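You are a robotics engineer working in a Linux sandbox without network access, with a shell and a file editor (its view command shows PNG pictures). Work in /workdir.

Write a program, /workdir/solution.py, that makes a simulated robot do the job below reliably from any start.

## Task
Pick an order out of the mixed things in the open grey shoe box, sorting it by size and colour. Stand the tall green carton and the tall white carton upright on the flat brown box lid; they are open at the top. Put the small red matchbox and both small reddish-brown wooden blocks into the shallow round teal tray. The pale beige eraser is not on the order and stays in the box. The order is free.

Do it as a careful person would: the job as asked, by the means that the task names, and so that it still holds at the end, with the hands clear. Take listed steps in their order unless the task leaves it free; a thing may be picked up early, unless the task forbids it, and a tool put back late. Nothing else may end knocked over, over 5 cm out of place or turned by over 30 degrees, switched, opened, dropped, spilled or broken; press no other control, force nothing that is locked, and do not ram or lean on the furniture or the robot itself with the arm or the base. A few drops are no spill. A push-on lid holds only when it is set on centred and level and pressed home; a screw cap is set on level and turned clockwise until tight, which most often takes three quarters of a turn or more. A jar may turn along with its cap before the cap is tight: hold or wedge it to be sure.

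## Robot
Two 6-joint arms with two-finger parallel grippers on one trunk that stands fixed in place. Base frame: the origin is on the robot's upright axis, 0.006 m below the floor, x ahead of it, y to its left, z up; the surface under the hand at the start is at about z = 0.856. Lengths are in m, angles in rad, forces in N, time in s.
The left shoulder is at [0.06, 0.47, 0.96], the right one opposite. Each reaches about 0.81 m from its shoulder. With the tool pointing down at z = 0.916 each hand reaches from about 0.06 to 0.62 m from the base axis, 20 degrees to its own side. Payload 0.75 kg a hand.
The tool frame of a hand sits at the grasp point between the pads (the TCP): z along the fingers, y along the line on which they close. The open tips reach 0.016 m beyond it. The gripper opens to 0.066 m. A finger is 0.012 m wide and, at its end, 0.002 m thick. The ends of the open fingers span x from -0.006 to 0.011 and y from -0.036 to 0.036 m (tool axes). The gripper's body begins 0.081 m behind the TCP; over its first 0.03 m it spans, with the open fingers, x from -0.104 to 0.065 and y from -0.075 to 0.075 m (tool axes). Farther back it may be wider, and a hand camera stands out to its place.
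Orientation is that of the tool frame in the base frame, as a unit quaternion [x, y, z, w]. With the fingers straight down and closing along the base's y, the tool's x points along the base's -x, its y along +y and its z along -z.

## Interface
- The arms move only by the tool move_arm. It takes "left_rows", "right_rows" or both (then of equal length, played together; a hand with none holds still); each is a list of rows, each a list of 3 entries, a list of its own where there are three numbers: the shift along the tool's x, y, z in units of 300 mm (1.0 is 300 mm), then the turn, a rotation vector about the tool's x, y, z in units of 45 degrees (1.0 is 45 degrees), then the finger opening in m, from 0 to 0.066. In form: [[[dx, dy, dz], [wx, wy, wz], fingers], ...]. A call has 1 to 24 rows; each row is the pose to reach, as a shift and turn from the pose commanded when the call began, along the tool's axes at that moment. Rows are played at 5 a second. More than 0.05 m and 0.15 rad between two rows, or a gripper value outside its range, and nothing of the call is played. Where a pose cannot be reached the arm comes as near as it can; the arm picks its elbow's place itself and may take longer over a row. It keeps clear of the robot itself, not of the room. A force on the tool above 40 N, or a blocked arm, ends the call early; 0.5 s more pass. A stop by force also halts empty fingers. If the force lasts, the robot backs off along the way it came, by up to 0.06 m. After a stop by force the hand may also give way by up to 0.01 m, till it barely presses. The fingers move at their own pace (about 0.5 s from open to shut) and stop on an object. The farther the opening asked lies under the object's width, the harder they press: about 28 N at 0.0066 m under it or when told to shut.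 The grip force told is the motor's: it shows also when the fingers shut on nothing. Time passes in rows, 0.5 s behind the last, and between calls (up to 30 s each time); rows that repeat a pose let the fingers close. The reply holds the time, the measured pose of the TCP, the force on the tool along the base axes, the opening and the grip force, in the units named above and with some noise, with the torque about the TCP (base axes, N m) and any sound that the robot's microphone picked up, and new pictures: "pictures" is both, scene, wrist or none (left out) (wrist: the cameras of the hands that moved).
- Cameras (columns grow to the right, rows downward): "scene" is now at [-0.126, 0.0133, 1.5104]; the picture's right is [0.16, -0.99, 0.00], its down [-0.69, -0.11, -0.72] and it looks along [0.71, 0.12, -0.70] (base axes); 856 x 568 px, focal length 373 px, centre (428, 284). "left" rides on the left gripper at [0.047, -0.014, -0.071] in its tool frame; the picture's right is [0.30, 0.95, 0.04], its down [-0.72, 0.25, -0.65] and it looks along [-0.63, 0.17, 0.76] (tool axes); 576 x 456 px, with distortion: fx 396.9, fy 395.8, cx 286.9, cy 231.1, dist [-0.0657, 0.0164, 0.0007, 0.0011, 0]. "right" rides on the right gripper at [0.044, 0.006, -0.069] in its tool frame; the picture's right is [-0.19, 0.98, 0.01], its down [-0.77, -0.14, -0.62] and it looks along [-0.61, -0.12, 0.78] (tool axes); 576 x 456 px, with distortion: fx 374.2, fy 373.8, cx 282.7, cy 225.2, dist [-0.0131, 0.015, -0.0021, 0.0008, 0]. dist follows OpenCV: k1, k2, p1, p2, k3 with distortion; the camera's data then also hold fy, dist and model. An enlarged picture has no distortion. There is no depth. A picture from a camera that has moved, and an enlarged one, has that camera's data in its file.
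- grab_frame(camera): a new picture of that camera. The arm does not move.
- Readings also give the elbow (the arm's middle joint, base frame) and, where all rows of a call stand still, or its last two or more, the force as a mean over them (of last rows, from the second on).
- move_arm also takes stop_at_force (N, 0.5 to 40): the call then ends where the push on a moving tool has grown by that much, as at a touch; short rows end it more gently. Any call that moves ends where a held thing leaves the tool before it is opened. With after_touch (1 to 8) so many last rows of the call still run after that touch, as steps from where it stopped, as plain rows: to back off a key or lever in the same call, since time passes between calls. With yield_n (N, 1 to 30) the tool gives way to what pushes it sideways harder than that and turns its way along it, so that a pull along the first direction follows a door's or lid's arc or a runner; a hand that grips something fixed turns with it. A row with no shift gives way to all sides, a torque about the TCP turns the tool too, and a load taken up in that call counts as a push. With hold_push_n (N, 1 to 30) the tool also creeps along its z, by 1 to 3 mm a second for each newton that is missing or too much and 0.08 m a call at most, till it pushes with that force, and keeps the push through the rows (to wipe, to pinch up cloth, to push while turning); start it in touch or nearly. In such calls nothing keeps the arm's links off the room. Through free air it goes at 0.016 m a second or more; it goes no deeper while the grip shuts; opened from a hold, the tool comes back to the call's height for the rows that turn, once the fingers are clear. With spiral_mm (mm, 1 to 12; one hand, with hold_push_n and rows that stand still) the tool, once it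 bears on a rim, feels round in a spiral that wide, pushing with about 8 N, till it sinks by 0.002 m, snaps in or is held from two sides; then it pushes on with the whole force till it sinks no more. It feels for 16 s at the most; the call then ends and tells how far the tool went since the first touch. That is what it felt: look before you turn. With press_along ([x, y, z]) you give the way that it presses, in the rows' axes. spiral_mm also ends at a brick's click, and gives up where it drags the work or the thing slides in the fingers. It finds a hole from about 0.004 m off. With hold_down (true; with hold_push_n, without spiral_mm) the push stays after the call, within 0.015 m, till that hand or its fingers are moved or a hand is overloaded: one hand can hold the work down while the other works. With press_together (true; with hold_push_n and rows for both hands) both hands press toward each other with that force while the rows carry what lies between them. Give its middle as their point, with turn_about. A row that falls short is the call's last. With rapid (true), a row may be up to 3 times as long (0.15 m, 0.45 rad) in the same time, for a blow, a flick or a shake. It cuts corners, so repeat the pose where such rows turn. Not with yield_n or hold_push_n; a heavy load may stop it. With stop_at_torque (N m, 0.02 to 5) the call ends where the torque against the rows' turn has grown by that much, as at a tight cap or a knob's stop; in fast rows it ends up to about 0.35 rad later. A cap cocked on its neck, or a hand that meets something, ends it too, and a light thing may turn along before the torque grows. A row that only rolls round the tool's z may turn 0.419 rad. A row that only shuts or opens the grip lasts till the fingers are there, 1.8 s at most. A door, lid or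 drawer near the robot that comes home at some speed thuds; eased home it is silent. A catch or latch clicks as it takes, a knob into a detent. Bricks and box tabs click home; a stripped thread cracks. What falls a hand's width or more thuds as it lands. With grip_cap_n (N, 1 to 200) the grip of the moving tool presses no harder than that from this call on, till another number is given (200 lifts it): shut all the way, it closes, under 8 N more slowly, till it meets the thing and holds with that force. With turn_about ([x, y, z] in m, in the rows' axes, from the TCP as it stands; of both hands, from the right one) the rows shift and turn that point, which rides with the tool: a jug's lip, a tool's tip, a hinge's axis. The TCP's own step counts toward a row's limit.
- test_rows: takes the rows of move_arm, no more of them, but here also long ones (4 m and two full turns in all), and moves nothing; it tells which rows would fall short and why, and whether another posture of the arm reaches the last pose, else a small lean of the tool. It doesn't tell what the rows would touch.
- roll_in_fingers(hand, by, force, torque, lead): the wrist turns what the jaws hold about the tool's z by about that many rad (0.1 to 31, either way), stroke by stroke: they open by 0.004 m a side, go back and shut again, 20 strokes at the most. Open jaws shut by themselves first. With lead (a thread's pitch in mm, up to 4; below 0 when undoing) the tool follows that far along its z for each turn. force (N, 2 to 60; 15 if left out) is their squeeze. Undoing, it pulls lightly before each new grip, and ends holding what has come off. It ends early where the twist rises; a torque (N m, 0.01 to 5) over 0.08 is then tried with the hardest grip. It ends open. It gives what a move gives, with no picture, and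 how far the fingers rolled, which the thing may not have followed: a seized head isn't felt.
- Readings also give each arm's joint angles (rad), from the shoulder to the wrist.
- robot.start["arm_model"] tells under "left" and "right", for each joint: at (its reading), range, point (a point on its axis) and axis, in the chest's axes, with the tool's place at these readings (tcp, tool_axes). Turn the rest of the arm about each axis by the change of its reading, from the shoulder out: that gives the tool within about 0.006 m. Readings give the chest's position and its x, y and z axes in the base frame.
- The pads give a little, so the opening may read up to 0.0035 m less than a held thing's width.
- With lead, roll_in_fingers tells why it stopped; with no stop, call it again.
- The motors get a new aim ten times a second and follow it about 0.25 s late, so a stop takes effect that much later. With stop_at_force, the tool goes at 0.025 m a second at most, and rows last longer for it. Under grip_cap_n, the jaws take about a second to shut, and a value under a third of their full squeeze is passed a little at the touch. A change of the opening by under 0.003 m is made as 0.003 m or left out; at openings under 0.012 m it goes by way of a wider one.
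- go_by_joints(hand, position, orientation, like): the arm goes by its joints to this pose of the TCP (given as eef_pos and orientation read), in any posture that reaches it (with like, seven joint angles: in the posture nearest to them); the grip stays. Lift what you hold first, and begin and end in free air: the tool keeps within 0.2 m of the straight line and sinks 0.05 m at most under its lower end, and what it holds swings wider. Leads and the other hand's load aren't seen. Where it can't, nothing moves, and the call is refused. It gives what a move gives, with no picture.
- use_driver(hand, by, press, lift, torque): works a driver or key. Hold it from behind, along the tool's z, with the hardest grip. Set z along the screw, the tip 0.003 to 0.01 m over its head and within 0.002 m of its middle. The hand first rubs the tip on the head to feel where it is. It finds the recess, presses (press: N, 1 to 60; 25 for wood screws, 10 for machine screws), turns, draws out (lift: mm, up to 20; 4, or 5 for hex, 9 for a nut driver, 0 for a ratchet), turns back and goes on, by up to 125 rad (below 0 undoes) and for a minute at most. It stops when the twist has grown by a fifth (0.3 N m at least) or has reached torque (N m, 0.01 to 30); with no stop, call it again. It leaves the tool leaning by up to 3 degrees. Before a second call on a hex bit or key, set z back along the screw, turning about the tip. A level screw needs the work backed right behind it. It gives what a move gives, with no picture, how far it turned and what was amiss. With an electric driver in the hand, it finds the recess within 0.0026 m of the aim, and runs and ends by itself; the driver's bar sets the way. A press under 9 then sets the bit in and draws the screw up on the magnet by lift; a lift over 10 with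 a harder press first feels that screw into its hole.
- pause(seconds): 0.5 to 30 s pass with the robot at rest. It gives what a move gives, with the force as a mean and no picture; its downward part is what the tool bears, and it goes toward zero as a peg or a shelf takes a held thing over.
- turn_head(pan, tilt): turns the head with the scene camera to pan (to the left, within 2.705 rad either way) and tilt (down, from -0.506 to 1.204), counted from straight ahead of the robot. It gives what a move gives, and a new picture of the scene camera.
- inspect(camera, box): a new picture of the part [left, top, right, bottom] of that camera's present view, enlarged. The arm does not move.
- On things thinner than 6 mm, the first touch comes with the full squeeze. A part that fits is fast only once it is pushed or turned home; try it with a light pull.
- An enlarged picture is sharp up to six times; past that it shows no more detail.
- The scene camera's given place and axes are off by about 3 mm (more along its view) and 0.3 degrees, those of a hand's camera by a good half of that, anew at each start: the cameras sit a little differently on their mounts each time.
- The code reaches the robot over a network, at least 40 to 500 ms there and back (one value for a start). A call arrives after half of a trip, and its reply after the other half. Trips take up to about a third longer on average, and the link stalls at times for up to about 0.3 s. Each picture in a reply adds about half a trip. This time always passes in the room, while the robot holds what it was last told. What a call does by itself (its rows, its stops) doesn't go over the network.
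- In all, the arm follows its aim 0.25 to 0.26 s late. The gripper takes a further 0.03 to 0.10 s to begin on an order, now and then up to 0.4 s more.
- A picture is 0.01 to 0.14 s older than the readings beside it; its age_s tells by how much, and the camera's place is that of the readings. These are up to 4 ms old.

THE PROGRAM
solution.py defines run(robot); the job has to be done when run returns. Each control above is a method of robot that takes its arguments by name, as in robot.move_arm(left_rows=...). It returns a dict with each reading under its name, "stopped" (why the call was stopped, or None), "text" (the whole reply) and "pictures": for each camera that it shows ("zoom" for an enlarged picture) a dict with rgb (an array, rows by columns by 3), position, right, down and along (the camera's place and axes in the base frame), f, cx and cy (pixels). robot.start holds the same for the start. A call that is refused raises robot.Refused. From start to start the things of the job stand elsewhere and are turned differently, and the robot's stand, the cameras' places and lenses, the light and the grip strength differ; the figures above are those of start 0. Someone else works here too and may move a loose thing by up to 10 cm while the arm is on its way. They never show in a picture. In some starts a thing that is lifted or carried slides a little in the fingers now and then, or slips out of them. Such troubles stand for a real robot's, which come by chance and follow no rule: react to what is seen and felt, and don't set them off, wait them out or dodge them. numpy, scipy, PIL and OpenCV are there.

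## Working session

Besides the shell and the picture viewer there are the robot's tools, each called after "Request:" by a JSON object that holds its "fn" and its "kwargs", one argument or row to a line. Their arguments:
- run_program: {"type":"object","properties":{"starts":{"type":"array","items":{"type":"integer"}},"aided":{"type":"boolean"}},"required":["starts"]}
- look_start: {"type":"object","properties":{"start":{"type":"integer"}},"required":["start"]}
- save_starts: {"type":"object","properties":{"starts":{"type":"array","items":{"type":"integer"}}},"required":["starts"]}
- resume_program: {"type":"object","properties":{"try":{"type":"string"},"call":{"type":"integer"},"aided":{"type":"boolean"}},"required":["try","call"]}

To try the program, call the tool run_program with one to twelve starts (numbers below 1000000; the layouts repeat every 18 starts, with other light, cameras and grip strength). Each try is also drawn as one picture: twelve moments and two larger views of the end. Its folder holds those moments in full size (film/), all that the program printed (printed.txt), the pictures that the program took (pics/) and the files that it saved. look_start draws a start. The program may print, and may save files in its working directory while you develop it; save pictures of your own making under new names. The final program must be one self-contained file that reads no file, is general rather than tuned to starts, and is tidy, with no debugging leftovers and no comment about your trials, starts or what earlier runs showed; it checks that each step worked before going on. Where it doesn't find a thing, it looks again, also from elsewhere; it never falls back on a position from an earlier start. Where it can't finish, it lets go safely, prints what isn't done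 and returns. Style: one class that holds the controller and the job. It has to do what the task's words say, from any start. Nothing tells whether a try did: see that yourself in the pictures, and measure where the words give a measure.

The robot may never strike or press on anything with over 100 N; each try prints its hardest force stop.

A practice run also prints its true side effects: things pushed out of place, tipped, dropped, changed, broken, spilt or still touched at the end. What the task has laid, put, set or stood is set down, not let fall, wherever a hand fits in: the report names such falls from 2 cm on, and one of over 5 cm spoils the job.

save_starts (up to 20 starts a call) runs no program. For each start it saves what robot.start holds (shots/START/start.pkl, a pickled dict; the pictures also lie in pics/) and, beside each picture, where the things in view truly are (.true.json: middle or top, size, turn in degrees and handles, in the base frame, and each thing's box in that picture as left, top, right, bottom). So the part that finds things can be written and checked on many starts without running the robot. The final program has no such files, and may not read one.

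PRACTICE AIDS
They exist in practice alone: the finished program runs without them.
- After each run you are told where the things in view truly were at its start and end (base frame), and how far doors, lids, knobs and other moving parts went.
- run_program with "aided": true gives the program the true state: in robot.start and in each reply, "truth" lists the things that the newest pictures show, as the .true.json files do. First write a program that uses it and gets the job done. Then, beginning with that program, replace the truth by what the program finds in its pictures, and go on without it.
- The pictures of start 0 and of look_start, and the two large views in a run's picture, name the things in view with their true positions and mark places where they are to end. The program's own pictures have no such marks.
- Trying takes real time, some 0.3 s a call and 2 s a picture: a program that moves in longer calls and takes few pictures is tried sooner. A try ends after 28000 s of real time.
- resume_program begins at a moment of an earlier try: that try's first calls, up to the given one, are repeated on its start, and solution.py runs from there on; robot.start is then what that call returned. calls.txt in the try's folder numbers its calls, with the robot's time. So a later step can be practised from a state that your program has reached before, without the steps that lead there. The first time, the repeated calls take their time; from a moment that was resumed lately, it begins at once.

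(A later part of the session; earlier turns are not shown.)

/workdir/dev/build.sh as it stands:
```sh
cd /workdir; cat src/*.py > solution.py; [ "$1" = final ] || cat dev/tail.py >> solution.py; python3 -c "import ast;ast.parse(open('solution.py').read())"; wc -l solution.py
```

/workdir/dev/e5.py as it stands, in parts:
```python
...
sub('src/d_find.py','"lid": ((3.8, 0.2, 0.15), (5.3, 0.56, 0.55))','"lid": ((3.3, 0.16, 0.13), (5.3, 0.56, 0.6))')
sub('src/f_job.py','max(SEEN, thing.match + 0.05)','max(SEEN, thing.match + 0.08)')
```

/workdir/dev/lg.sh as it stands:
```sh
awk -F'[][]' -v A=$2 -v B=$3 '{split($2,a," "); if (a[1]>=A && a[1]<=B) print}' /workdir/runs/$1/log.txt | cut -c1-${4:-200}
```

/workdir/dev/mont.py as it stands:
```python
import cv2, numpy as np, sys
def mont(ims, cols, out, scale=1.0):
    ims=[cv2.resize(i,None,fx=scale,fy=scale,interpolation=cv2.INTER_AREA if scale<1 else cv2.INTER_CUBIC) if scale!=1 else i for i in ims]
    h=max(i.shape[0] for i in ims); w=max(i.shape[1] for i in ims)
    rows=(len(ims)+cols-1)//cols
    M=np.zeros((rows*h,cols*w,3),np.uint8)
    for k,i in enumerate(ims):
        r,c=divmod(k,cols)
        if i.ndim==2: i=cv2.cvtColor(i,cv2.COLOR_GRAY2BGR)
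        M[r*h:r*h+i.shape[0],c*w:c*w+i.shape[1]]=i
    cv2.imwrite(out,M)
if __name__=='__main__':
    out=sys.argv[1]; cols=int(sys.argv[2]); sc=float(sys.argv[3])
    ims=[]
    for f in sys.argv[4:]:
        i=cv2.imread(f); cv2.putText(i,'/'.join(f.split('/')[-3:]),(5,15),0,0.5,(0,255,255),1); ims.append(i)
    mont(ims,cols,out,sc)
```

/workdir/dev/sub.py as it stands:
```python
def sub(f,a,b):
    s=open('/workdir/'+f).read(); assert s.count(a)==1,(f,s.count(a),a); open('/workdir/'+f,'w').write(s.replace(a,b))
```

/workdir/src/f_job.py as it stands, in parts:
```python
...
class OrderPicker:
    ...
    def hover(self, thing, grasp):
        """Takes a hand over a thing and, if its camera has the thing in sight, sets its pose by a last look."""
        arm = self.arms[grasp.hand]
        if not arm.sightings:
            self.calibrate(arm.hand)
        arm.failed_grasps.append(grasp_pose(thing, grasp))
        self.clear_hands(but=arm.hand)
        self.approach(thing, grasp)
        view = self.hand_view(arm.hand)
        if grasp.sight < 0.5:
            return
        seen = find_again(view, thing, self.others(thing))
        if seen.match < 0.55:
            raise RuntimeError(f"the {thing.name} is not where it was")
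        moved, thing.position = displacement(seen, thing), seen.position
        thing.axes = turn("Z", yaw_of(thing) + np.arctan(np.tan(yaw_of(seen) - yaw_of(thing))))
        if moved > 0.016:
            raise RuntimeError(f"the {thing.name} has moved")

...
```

Request:
{"fn": "run_program", "kwargs": {
  "starts": [3006,3016,3002,3005],
  "aided": true
}}

```text
start 3006: the program ran to its end; ended at 473 s after 168 calls; force stops 0; side effects: none; picture: runs/029_start3006/film.png
truly, at the start (base frame, m): pasta box middle [0.447, 0.14, 0.949], turned 8.0 degrees; box lid middle [0.448, 0.361, 0.874], turned -94.0 degrees; fragrant rice box middle [0.437, 0.067, 0.947], turned -176.0 degrees; matchbox middle [0.439, -0.022, 0.867], turned -76.0 degrees; teal lid top [0.433, -0.334, 0.86], turned -173.0 degrees; cedar block middle [0.509, -0.015, 0.869], turned 140.0 degrees; cedar block middle [0.384, -0.011, 0.869], turned 89.0 degrees; shoe box middle [0.432, 0.027, 0.916], turned -94.0 degrees; suede eraser middle [0.469, -0.096, 0.87], turned -94.0 degrees; tub lid middle [0.433, -0.334, 0.866], turned -173.0 degrees; left table drawer middle [0.502, 0.2, 0.755], slid to 0.0 (shut 0.0, open 0.32)
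truly, at the end (base frame, m): pasta box middle [0.415, 0.113, 0.949], turned 6.0 degrees; box lid middle [0.448, 0.361, 0.874], turned -94.0 degrees; fragrant rice box middle [0.439, 0.064, 0.947], turned -174.0 degrees; matchbox middle [0.44, -0.022, 0.867], turned -76.0 degrees; teal lid top [0.433, -0.334, 0.86], turned -173.0 degrees; cedar block middle [0.51, -0.016, 0.869], turned 140.0 degrees; tub lid middle [0.433, -0.334, 0.866], turned -173.0 degrees; serving spoon middle [0.607, -0.347, 0.922], turned -92.0 degrees; mesh scourer middle [0.609, -0.473, 0.901]; steel bowl middle [0.689, -0.379, 0.982], turned -94.0 degrees
truly, parts that move: left table drawer slides from 0 (shut) to 320 (open) mm: 0 at the start, 0 to 0 on the way, 0 at the end; shoe tongue turns from 0 (shut) to 60 (open) degrees: -1.1 at the start, -1.1 to -1.1 on the way, -1.1 at the end; right eyelet flap turns from 0 (shut) to 95 (open) degrees: -0.4 at the start, -0.4 to -0.4 on the way, -0.4 at the end; left eyelet flap turns from 0 (shut) to 95 (open) degrees: -0.5 at the start, -0.5 to -0.5 on the way, -0.5 at the end
[28] HARNESS green carton left up 15 stage 9
[38] Setback: the green carton has slid down in the fingers
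[54] HARNESS green carton left up 21 stage 1
[65] Setback: the green carton has slid down in the fingers
[81] HARNESS green carton left up 15 stage 3
[89] Setback: the green carton has slid down in the fingers
[96] Setback: the green carton is not where it was
[101] Setback: the green carton is not where it was
[107] Setback: the green carton is not where it was
[112] Setback: the green carton is not where it was
[117] Setback: the green carton is not where it was
[131] HARNESS green carton left up 21 stage 9
[137] Setback: the green carton has slid down in the fingers
[153] HARNESS green carton left up 15 stage 9
[162] Setback: the green carton has slid down in the fingers
[168] Not done: the green carton is not seen on the lid; the white carton is not seen on the lid

start 3016: the program ran to its end; ended at 515 s after 235 calls; force stops 0; side effects: none; picture: runs/029_start3016/film.png
truly, at the start (base frame, m): pasta box middle [0.4, 0.042, 0.953], turned 179.0 degrees; box lid middle [0.37, 0.259, 0.869], turned -87.0 degrees; fragrant rice box middle [0.4, -0.041, 0.945], turned 172.0 degrees; matchbox middle [0.402, -0.114, 0.862], turned -114.0 degrees; teal lid top [0.412, -0.372, 0.855], turned -104.0 degrees; cedar block middle [0.468, -0.116, 0.865], turned -12.0 degrees; cedar block middle [0.339, -0.127, 0.865], turned 85.0 degrees; shoe box middle [0.395, -0.075, 0.911], turned -87.0 degrees; suede eraser middle [0.447, -0.192, 0.865], turned -87.0 degrees; tub lid middle [0.412, -0.372, 0.862], turned -104.0 degrees; left table drawer middle [0.443, 0.106, 0.751], slid to 0.0 (shut 0.0, open 0.32); lace end middle [0.684, -0.136, 0.908]; shoe tongue middle [0.708, -0.115, 0.945], turned to -1.1 degrees (shut 0.0, open 60.0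); left sneaker's shoelace middle [0.658, 0.03, 0.879]; drinking glass middle [0.691, -0.325, 0.906], turned -87.0 degrees
truly, at the end (base frame, m): pasta box middle [0.368, 0.314, 0.984], turned 178.0 degrees; box lid middle [0.37, 0.259, 0.869], turned -87.0 degrees; fragrant rice box middle [0.377, 0.199, 0.976], turned -175.0 degrees; matchbox middle [0.408, -0.115, 0.862], turned -115.0 degrees; teal lid top [0.412, -0.372, 0.855], turned -104.0 degrees; cedar block middle [0.474, -0.117, 0.865], turned -13.0 degrees; cedar block middle [0.345, -0.127, 0.865], turned 84.0 degrees; tub lid middle [0.412, -0.372, 0.862], turned -104.0 degrees; serving spoon middle [0.615, -0.424, 0.918], turned -85.0 degrees; steel bowl middle [0.7, -0.445, 0.977], turned -87.0 degrees; mesh scourer middle [0.633, -0.549, 0.896]; table spoon middle [0.629, -0.405, 0.874], turned -87.0 degrees; suede eraser middle [0.452, -0.193, 0.865], turned -87.0 degrees; fork middle [0.64, -0.397, 0.873], turned 94.0 degrees
truly, parts that move: left table drawer slides from 0 (shut) to 320 (open) mm: 0 at the start, 0 to 0 on the way, 0 at the end; shoe tongue turns from 0 (shut) to 60 (open) degrees: -1.1 at the start, -1.1 to 0.1 on the way, 0.1 at the end; right eyelet flap turns from 0 (shut) to 95 (open) degrees: -0.4 at the start, -0.4 to -0.4 on the way, -0.4 at the end; shoe tongue turns from 0 (shut) to 60 (open) degrees: 0 at the start, 0 to 0 on the way, 0 at the end; shoe tongue turns from 0 (shut) to 60 (open) degrees: 0.1 at the start, 0.1 to 0.1 on the way, 0.1 at the end; left eyelet flap turns from 0 (shut) to 95 (open) degrees: -0.6 at the start, -0.6 to -0.6 on the way, -0.6 at the end; shoe tongue turns from 0 (shut) to 60 (open) degrees: -0.2 at the start, -0.2 to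 -0.2 on the way, -0.2 at the end; shoe tongue turns from 0 (shut) to 60 (open) degrees: -1.1 at the start, -1.1 to -1.1 on the way, -1.1 at the end
[28] HARNESS green carton left up 21 stage 0
[39] Setback: the green carton has slid down in the fingers
[55] HARNESS green carton left up 28 stage 3
[89] HARNESS white carton right up 28 stage 2
[121] HARNESS white carton left up 28 stage 1
[126] Setback: the left arm stopped: stopped in row 5 (left hand): the held thing left the tool; the comm
[142] HARNESS white carton left up 28 stage 9
[153] Setback: the white carton has slid down in the fingers
[169] HARNESS white carton left up 28 stage 9
[180] Setback: the white carton has slid down in the fingers
[196] HARNESS white carton left up 28 stage 9
[201] Setback: the left arm stopped: stopped in row 5 (left hand): the held thing left the tool; the comm
[218] HARNESS white carton left up 28 stage 9
[235] Not done: only 0 of the 3 small things are seen in the tray.

start 3002: the program ran to its end; ended at 468 s after 210 calls; force stops 0; side effects: none; picture: runs/029_start3002/film.png
truly, at the start (base frame, m): pasta box middle [0.36, -0.016, 0.945], turned 167.0 degrees; box lid middle [0.384, 0.204, 0.863], turned -95.0 degrees; fragrant rice box middle [0.372, -0.099, 0.933], turned -2.0 degrees; matchbox middle [0.301, -0.163, 0.856], turned 72.0 degrees; teal lid top [0.327, -0.551, 0.849], turned 13.0 degrees; cedar block middle [0.436, -0.176, 0.859], turned -5.0 degrees; cedar block middle [0.374, -0.18, 0.859], turned -117.0 degrees; serving spoon middle [0.531, -0.515, 0.911], turned -92.0 degrees; suede eraser middle [0.396, -0.262, 0.859], turned -94.0 degrees; shoe box middle [0.361, -0.138, 0.905], turned -95.0 degrees; drinking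 glass middle [0.62, -0.427, 0.9], turned -95.0 degrees; steel bowl middle [0.613, -0.548, 0.971], turned -94.0 degrees; fork middle [0.56, -0.492, 0.867], turned 86.0 degrees; wooden stirring paddle middle [0.62, -0.476, 0.911], turned -94.0 degrees; tub lid middle [0.327, -0.551, 0.855], turned 13.0 degrees; lace end middle [0.639, -0.239, 0.901]
truly, at the end (base frame, m): pasta box middle [0.393, 0.263, 0.976], turned 170.0 degrees; box lid middle [0.384, 0.204, 0.863], turned -95.0 degrees; fragrant rice box middle [0.382, 0.15, 0.964], turned -3.0 degrees; matchbox middle [0.303, -0.162, 0.856], turned 71.0 degrees; teal lid top [0.327, -0.551, 0.849], turned 13.0 degrees; cedar block middle [0.438, -0.175, 0.86], turned -5.0 degrees; cedar block middle [0.376, -0.179, 0.86], turned -117.0 degrees; serving spoon middle [0.531, -0.515, 0.911], turned -92.0 degrees; tub lid middle [0.327, -0.551, 0.855], turned 13.0 degrees; steel bowl middle [0.613, -0.548, 0.971], turned -94.0 degrees; plastic tumbler middle [0.615, -0.548, 0.927], turned -94.0 degrees; suede eraser middle [0.398, -0.261, 0.859], turned -95.0 degrees; table spoon middle [0.548, -0.498, 0.868], turned -95.0 degrees; mesh scourer middle [0.532, -0.641, 0.89]; fork middle [0.56, -0.492, 0.867], turned 86.0 degrees; drinking glass middle [0.62, -0.427, 0.9], turned -95.0 degrees
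truly, parts that move: shoe tongue turns from 0 (shut) to 60 (open) degrees: -1.1 at the start, -1.1 to 0.1 on the way, 0.1 at the end; left table drawer slides from 0 (shut) to 320 (open) mm: 0 at the start, 0 to 0 on the way, 0 at the end; right eyelet flap turns from 0 (shut) to 95 (open) degrees: -0.4 at the start, -0.4 to -0.4 on the way, -0.4 at the end; shoe tongue turns from 0 (shut) to 60 (open) degrees: -1.1 at the start, -1.1 to -1.1 on the way, -1.1 at the end; shoe tongue turns from 0 (shut) to 60 (open) degrees: -0.3 at the start, -0.3 to -0.3 on the way, -0.3 at the end; shoe tongue turns from 0 (shut) to 60 (open) degrees: -1.1 at the start, -1.1 to -1.1 on the way, -1.1 at the end; shoe tongue turns from 0 (shut) to 60 (open) degrees: 0.1 at the start, 0.1 to 0.1 on the way, 0.1 at the end; shoe tongue turns from 0 (shut) to 60 (open) degrees: 0 at the start, 0 to 0 on the way, 0 at the end
[28] HARNESS green carton left up 28 stage 1
[39] Setback: the green carton has slid down in the fingers
[55] HARNESS green carton left up 28 stage 2
[66] Setback: the green carton has slid down in the fingers
[86] HARNESS green carton left up 28 stage 0
[97] Setback: the green carton has slid down in the fingers
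[117] HARNESS green carton left up 28 stage 3
[152] HARNESS white carton right up 36 stage 2
[185] HARNESS white carton left up 28 stage 2
[210] Not done: only 0 of the 3 small things are seen in the tray.

start 3005: the program ran to its end; ended at 304 s after 143 calls; force stops 0; side effects: none; picture: runs/029_start3005/film.png
truly, at the start (base frame, m): pasta box middle [0.347, -0.057, 0.956], turned -20.0 degrees; box lid middle [0.349, 0.164, 0.872], turned -92.0 degrees; fragrant rice box middle [0.349, -0.139, 0.95], turned 178.0 degrees; teal lid top [0.327, -0.471, 0.858], turned -112.0 degrees; cedar block middle [0.409, -0.224, 0.869], turned 70.0 degrees; cedar block middle [0.346, -0.211, 0.869], turned -150.0 degrees; suede eraser middle [0.383, -0.293, 0.868], turned -92.0 degrees; tub lid middle [0.327, -0.471, 0.865], turned -112.0 degrees; shoe box middle [0.342, -0.171, 0.915], turned -92.0 degrees; drinking glass middle [0.614, -0.448, 0.91], turned -92.0 degrees; lace end middle [0.624, -0.259, 0.911]; serving spoon middle [0.529, -0.54, 0.921], turned -90.0 degrees; shoe tongue middle [0.65, -0.241, 0.948], turned to -1.1 degrees (shut 0.0, open 60.0); wooden stirring paddle middle [0.616, -0.497, 0.92], turned -92.0 degrees; steel bowl middle [0.611, -0.569, 0.981], turned -92.0 degrees; lace end middle [0.682, -0.368, 0.911]
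truly, at the end (base frame, m): pasta box middle [0.349, 0.219, 0.986], turned -20.0 degrees; box lid middle [0.35, 0.164, 0.872], turned -92.0 degrees; fragrant rice box middle [0.339, 0.076, 0.981], turned -167.0 degrees; matchbox middle [0.287, -0.208, 0.865], turned -92.0 degrees; teal lid top [0.327, -0.471, 0.858], turned -112.0 degrees; cedar block middle [0.411, -0.223, 0.869], turned 70.0 degrees; cedar block middle [0.347, -0.211, 0.869], turned -150.0 degrees; tub lid middle [0.327, -0.471, 0.865], turned -112.0 degrees; serving spoon middle [0.529, -0.54, 0.921], turned -90.0 degrees; steel bowl middle [0.611, -0.569, 0.981], turned -92.0 degrees; suede eraser middle [0.384, -0.292, 0.868], turned -92.0 degrees; table spoon middle [0.544, -0.522, 0.878], turned -93.0 degrees; fork middle [0.556, -0.515, 0.876], turned 89.0 degrees; plastic tumbler middle [0.613, -0.569, 0.937], turned -92.0 degrees; drinking glass middle [0.614, -0.448, 0.91], turned -92.0 degrees; wooden stirring paddle middle [0.616, -0.497, 0.92], turned -92.0 degrees
truly, parts that move: shoe tongue turns from 0 (shut) to 60 (open) degrees: -1.1 at the start, -1.1 to 0.1 on the way, -0.3 at the end; shoe tongue turns from 0 (shut) to 60 (open) degrees: -1.1 at the start, -1.1 to -1.1 on the way, -1.1 at the end; shoe tongue turns from 0 (shut) to 60 (open) degrees: -1.1 at the start, -1.1 to -1.1 on the way, -1.1 at the end; right table drawer slides from 0 (shut) to 320 (open) mm: 0 at the start, 0 to 0 on the way, 0 at the end; left table drawer slides from 0 (shut) to 320 (open) mm: 0 at the start, 0 to 0 on the way, 0 at the end; shoe tongue turns from 0 (shut) to 60 (open) degrees: 0.1 at the start, 0.1 to 0.1 on the way, 0.1 at the end; shoe tongue turns from 0 (shut) to 60 (open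) degrees: 0 at the start, 0 to 0 on the way, 0 at the end; right eyelet flap turns from 0 (shut) to 95 (open) degrees: -0.4 at the start, -0.4 to -0.4 on the way, -0.4 at the end
[28] HARNESS green carton left up 28 stage 1
[42] Setback: the green carton has slid down in the fingers
[58] HARNESS green carton left up 28 stage 2
[93] HARNESS white carton right up 28 stage 0
[105] Setback: the white carton has slid down in the fingers
[121] HARNESS white carton right up 28 stage 3
[143] Not done: only 0 of the 3 small things are seen in the tray.
```

```bash
cd /workdir && bash dev/build.sh; bash dev/lg.sh 029_start3006 66 124 175 | grep -v -E "anchor|^\[ 7[5-9]"; ls runs/029_start3006 | grep -E "^v(09|10|11|12)" | tr '\n' ' '; python dev/mont.py /tmp/m.jpg 3 0.7 runs/029_start3006/v09?_around.jpg runs/029_start3006/v096_again.jpg runs/029_start3006/v101_again.jpg runs/029_start3006/v107_again.jpg runs/029_start3006/v12?_again.jpg
```

```text
1711 solution.py
[ 70 174] around False 0.86 0.84 0.82 0.66 0.86
[ 70 174] PLAN 7.4 left green carton g7.0 w54/66 [180   3  12] off[ -5   3 157] back[ 0  4 74] -> lid[453 423 893] tw15
[ 74 198]   align [ 0  0  0  1 -3 -5] 0.69
[ 74 198] again green carton[438 136 864] y6 s[117  54 179] m0.69 shift [0 1 1]
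[ 80 208]   l [ 433  138 1035] lag [ 0 -1  0] F [ 18 -16   7] M -0.32 w 66
[ 81 210]   fingers left 0 0.0512 21.2
[ 81 210] PRINT HARNESS green carton left up 15 stage 3
[ 82 212]   l [ 428  142 1057] lag [-1  0  2] F [ 17 -16   1] M -0.05 w 51
[ 83 215]   l [ 396  172 1196] lag [-2  2  3] F [  4  -1 -10] M -0.2 w 46
[ 84 219]   l [ 432  139 1052] lag [0 1 3] F [-17  16 -10] M 0.13 w 46
[ 85 220]   l [ 433  138 1052] lag [ 0 -1  3] F [ 5 -8 12] M -0.59 w 46
[ 86 222]   l [ 433  138 1052] lag [ 0 -1  8] F [ 10 -12  19] M -0.68 w 46
[ 88 225]   fingers left 0.066 0.0655 0.6
[ 89 227]   l [ 433  141 1125] lag [ 0  1 -1] F [ 1 -2 -4] M -0.31 w 66
[ 89 227] PRINT Setback: the green carton has slid down in the fingers
[ 94 241] around True box[431  30 858] y-4 s[220 320 120] m0.89 lid[449 367 858] y-4 s[209 308  35] m0.84 tray[ 431 -328  857] y-0 s[207 207  21] m0.79 green carton[417 131 86
[ 94 241] PLAN 15.9 left green carton g15.4 w54/66 [ 0 -3 -6] off[  2   4 152] back[ 0  4 79] -> lid[453 423 893] tw0
[ 96 256]   align [ 0  2  0 -5 -1  5] 0.90
[ 96 256] again green carton[416 129 861] y9 s[116  54 178] m0.48 shift [-2 -2  0]
[ 96 256] PRINT Setback: the green carton is not where it was
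[ 99 261] around False 0.89 0.83 0.82 0.64 0.86
[ 99 261] PLAN 16.0 left green carton g15.5 w54/66 [ 0 -3 -6] off[  2   4 152] back[ 0  4 79] -> lid[453 423 893] tw0
[101 276]   align [ 0  2  0 -2  0  2] 0.79
[101 276] again green carton[415 129 862] y9 s[116  54 179] m0.49 shift [-2 -1  0]
[101 276] PRINT Setback: the green carton is not where it was
[104 282] around False 0.90 0.83 0.82 0.64 0.86
[105 282] around False 0.88 0.84 0.82 0.64 0.86
[105 282] PLAN 16.1 left green carton g15.6 w54/66 [ 0 -3 -6] off[  2   4 152] back[ 0  4 79] -> lid[453 423 893] tw0
[107 300]   align [ 0 -1 -1 -4  0  1] 0.85
[107 300] again green carton[414 128 862] y9 s[116  54 179] m0.48 shift [-3 -3  1]
[107 300] PRINT Setback: the green carton is not where it was
[110 305] around False 0.89 0.83 0.82 0.65 0.86
[110 305] PLAN 16.2 left green carton g15.7 w54/66 [ 0 -3 -6] off[  2   4 152] back[ 0  4 79] -> lid[453 423 893] tw0
[112 320]   align [ 0  0  0 -5  0 -1] 0.90
[112 320] again green carton[416 129 861] y9 s[116  54 178] m0.48 shift [-2 -2  0]
[112 320] PRINT Setback: the green carton is not where it was
[115 325] around False 0.89 0.84 0.81 0.64 0.86
[115 325] PLAN 16.3 left green carton g15.8 w54/66 [ 0 -3 -6] off[  2   4 152] back[ 0  4 79] -> lid[453 423 893] tw0
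[117 341]   align [ 0  1 -1 -3  0  0] 0.88
[117 341] again green carton[416 129 861] y9 s[116  54 178] m0.48 shift [-2 -2  0]
[117 341] PRINT Setback: the green carton is not where it was
[120 346] around False 0.88 0.84 0.82 0.65 0.86
[120 346] PLAN 16.3 left green carton g15.9 w54/66 [180   3   6] off[ -4   4 151] back[ 0  4 79] -> lid[453 423 893] tw15
[124 370]   align [-2 -2  2  5 -2 -4] 0.65
[124 370] again green carton[412 126 862] y7 s[116  54 179] m0.64 shift [-5 -5  0]
v094_around.jpg v096_again.jpg v099_around.jpg v101_again.jpg v104_around.jpg v105_around.jpg v107_again.jpg v110_around.jpg v112_again.jpg v115_around.jpg v117_again.jpg v120_around.jpg v124_again.jpg 
```

View /tmp/m.jpg

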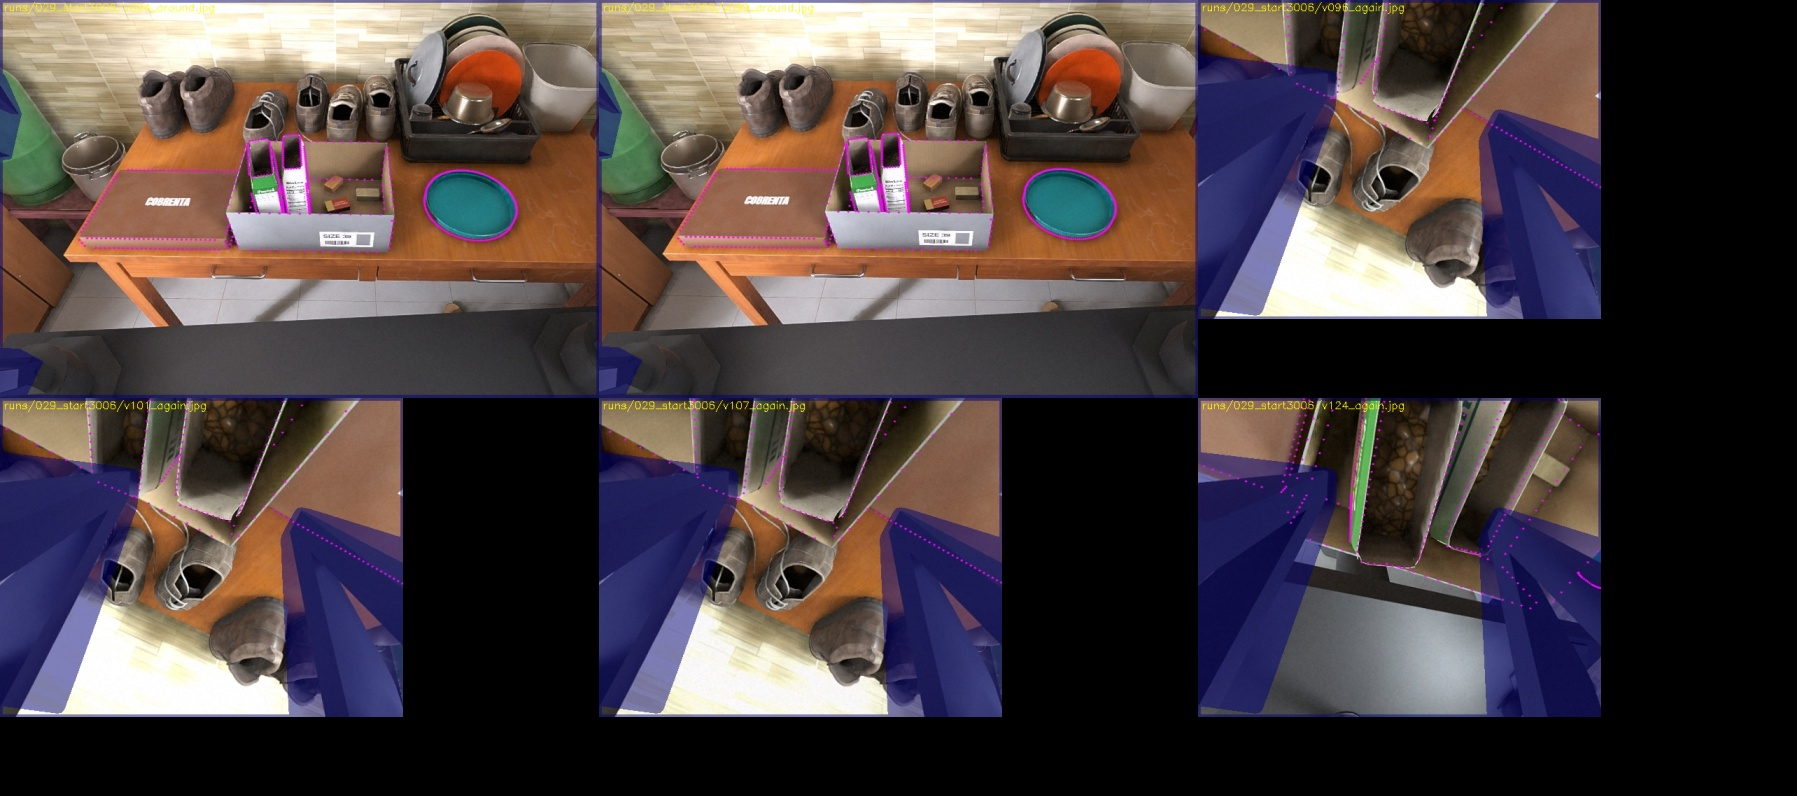

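```bash
cd /workdir && python - <<'EOF'
import sys; sys.path.insert(0,'dev')
from sub import sub
sub('src/f_job.py','''        if seen.match < 0.55:
''','''        if seen.match < 0.3 + 0.25 * grasp.sight:
''')
EOF
bash dev/build.sh final; cp solution.py dev/solution_030_final.py
grep -n -i -E "open\(|pickle|truth|debug|TODO|harness|earlier run|start [0-9]|^class |^import|^from|print\(" solution.py | cut -c1-140; tail -4 solution.py; python -c "import solution"; rm -rf __pycache__
```

```text
1646 solution.py
5:from a grid of candidates by reach and by the room that is left around the hand; a thing that is
8:import contextlib
9:import functools
10:import itertools
11:from types import SimpleNamespace as Record
13:import cv2
14:import numpy as np
15:from scipy.spatial.transform import Rotation
1036:class OrderPicker:
1619:            print("Setback:", trouble)
1635:            print("Not done: nothing was moved, as the box, the lid and the tray were not made out.")
1642:        print("Not done: " + "; ".join(left) + "." if left else "The order is complete.")


def run(robot):
    OrderPicker(robot).work()
```

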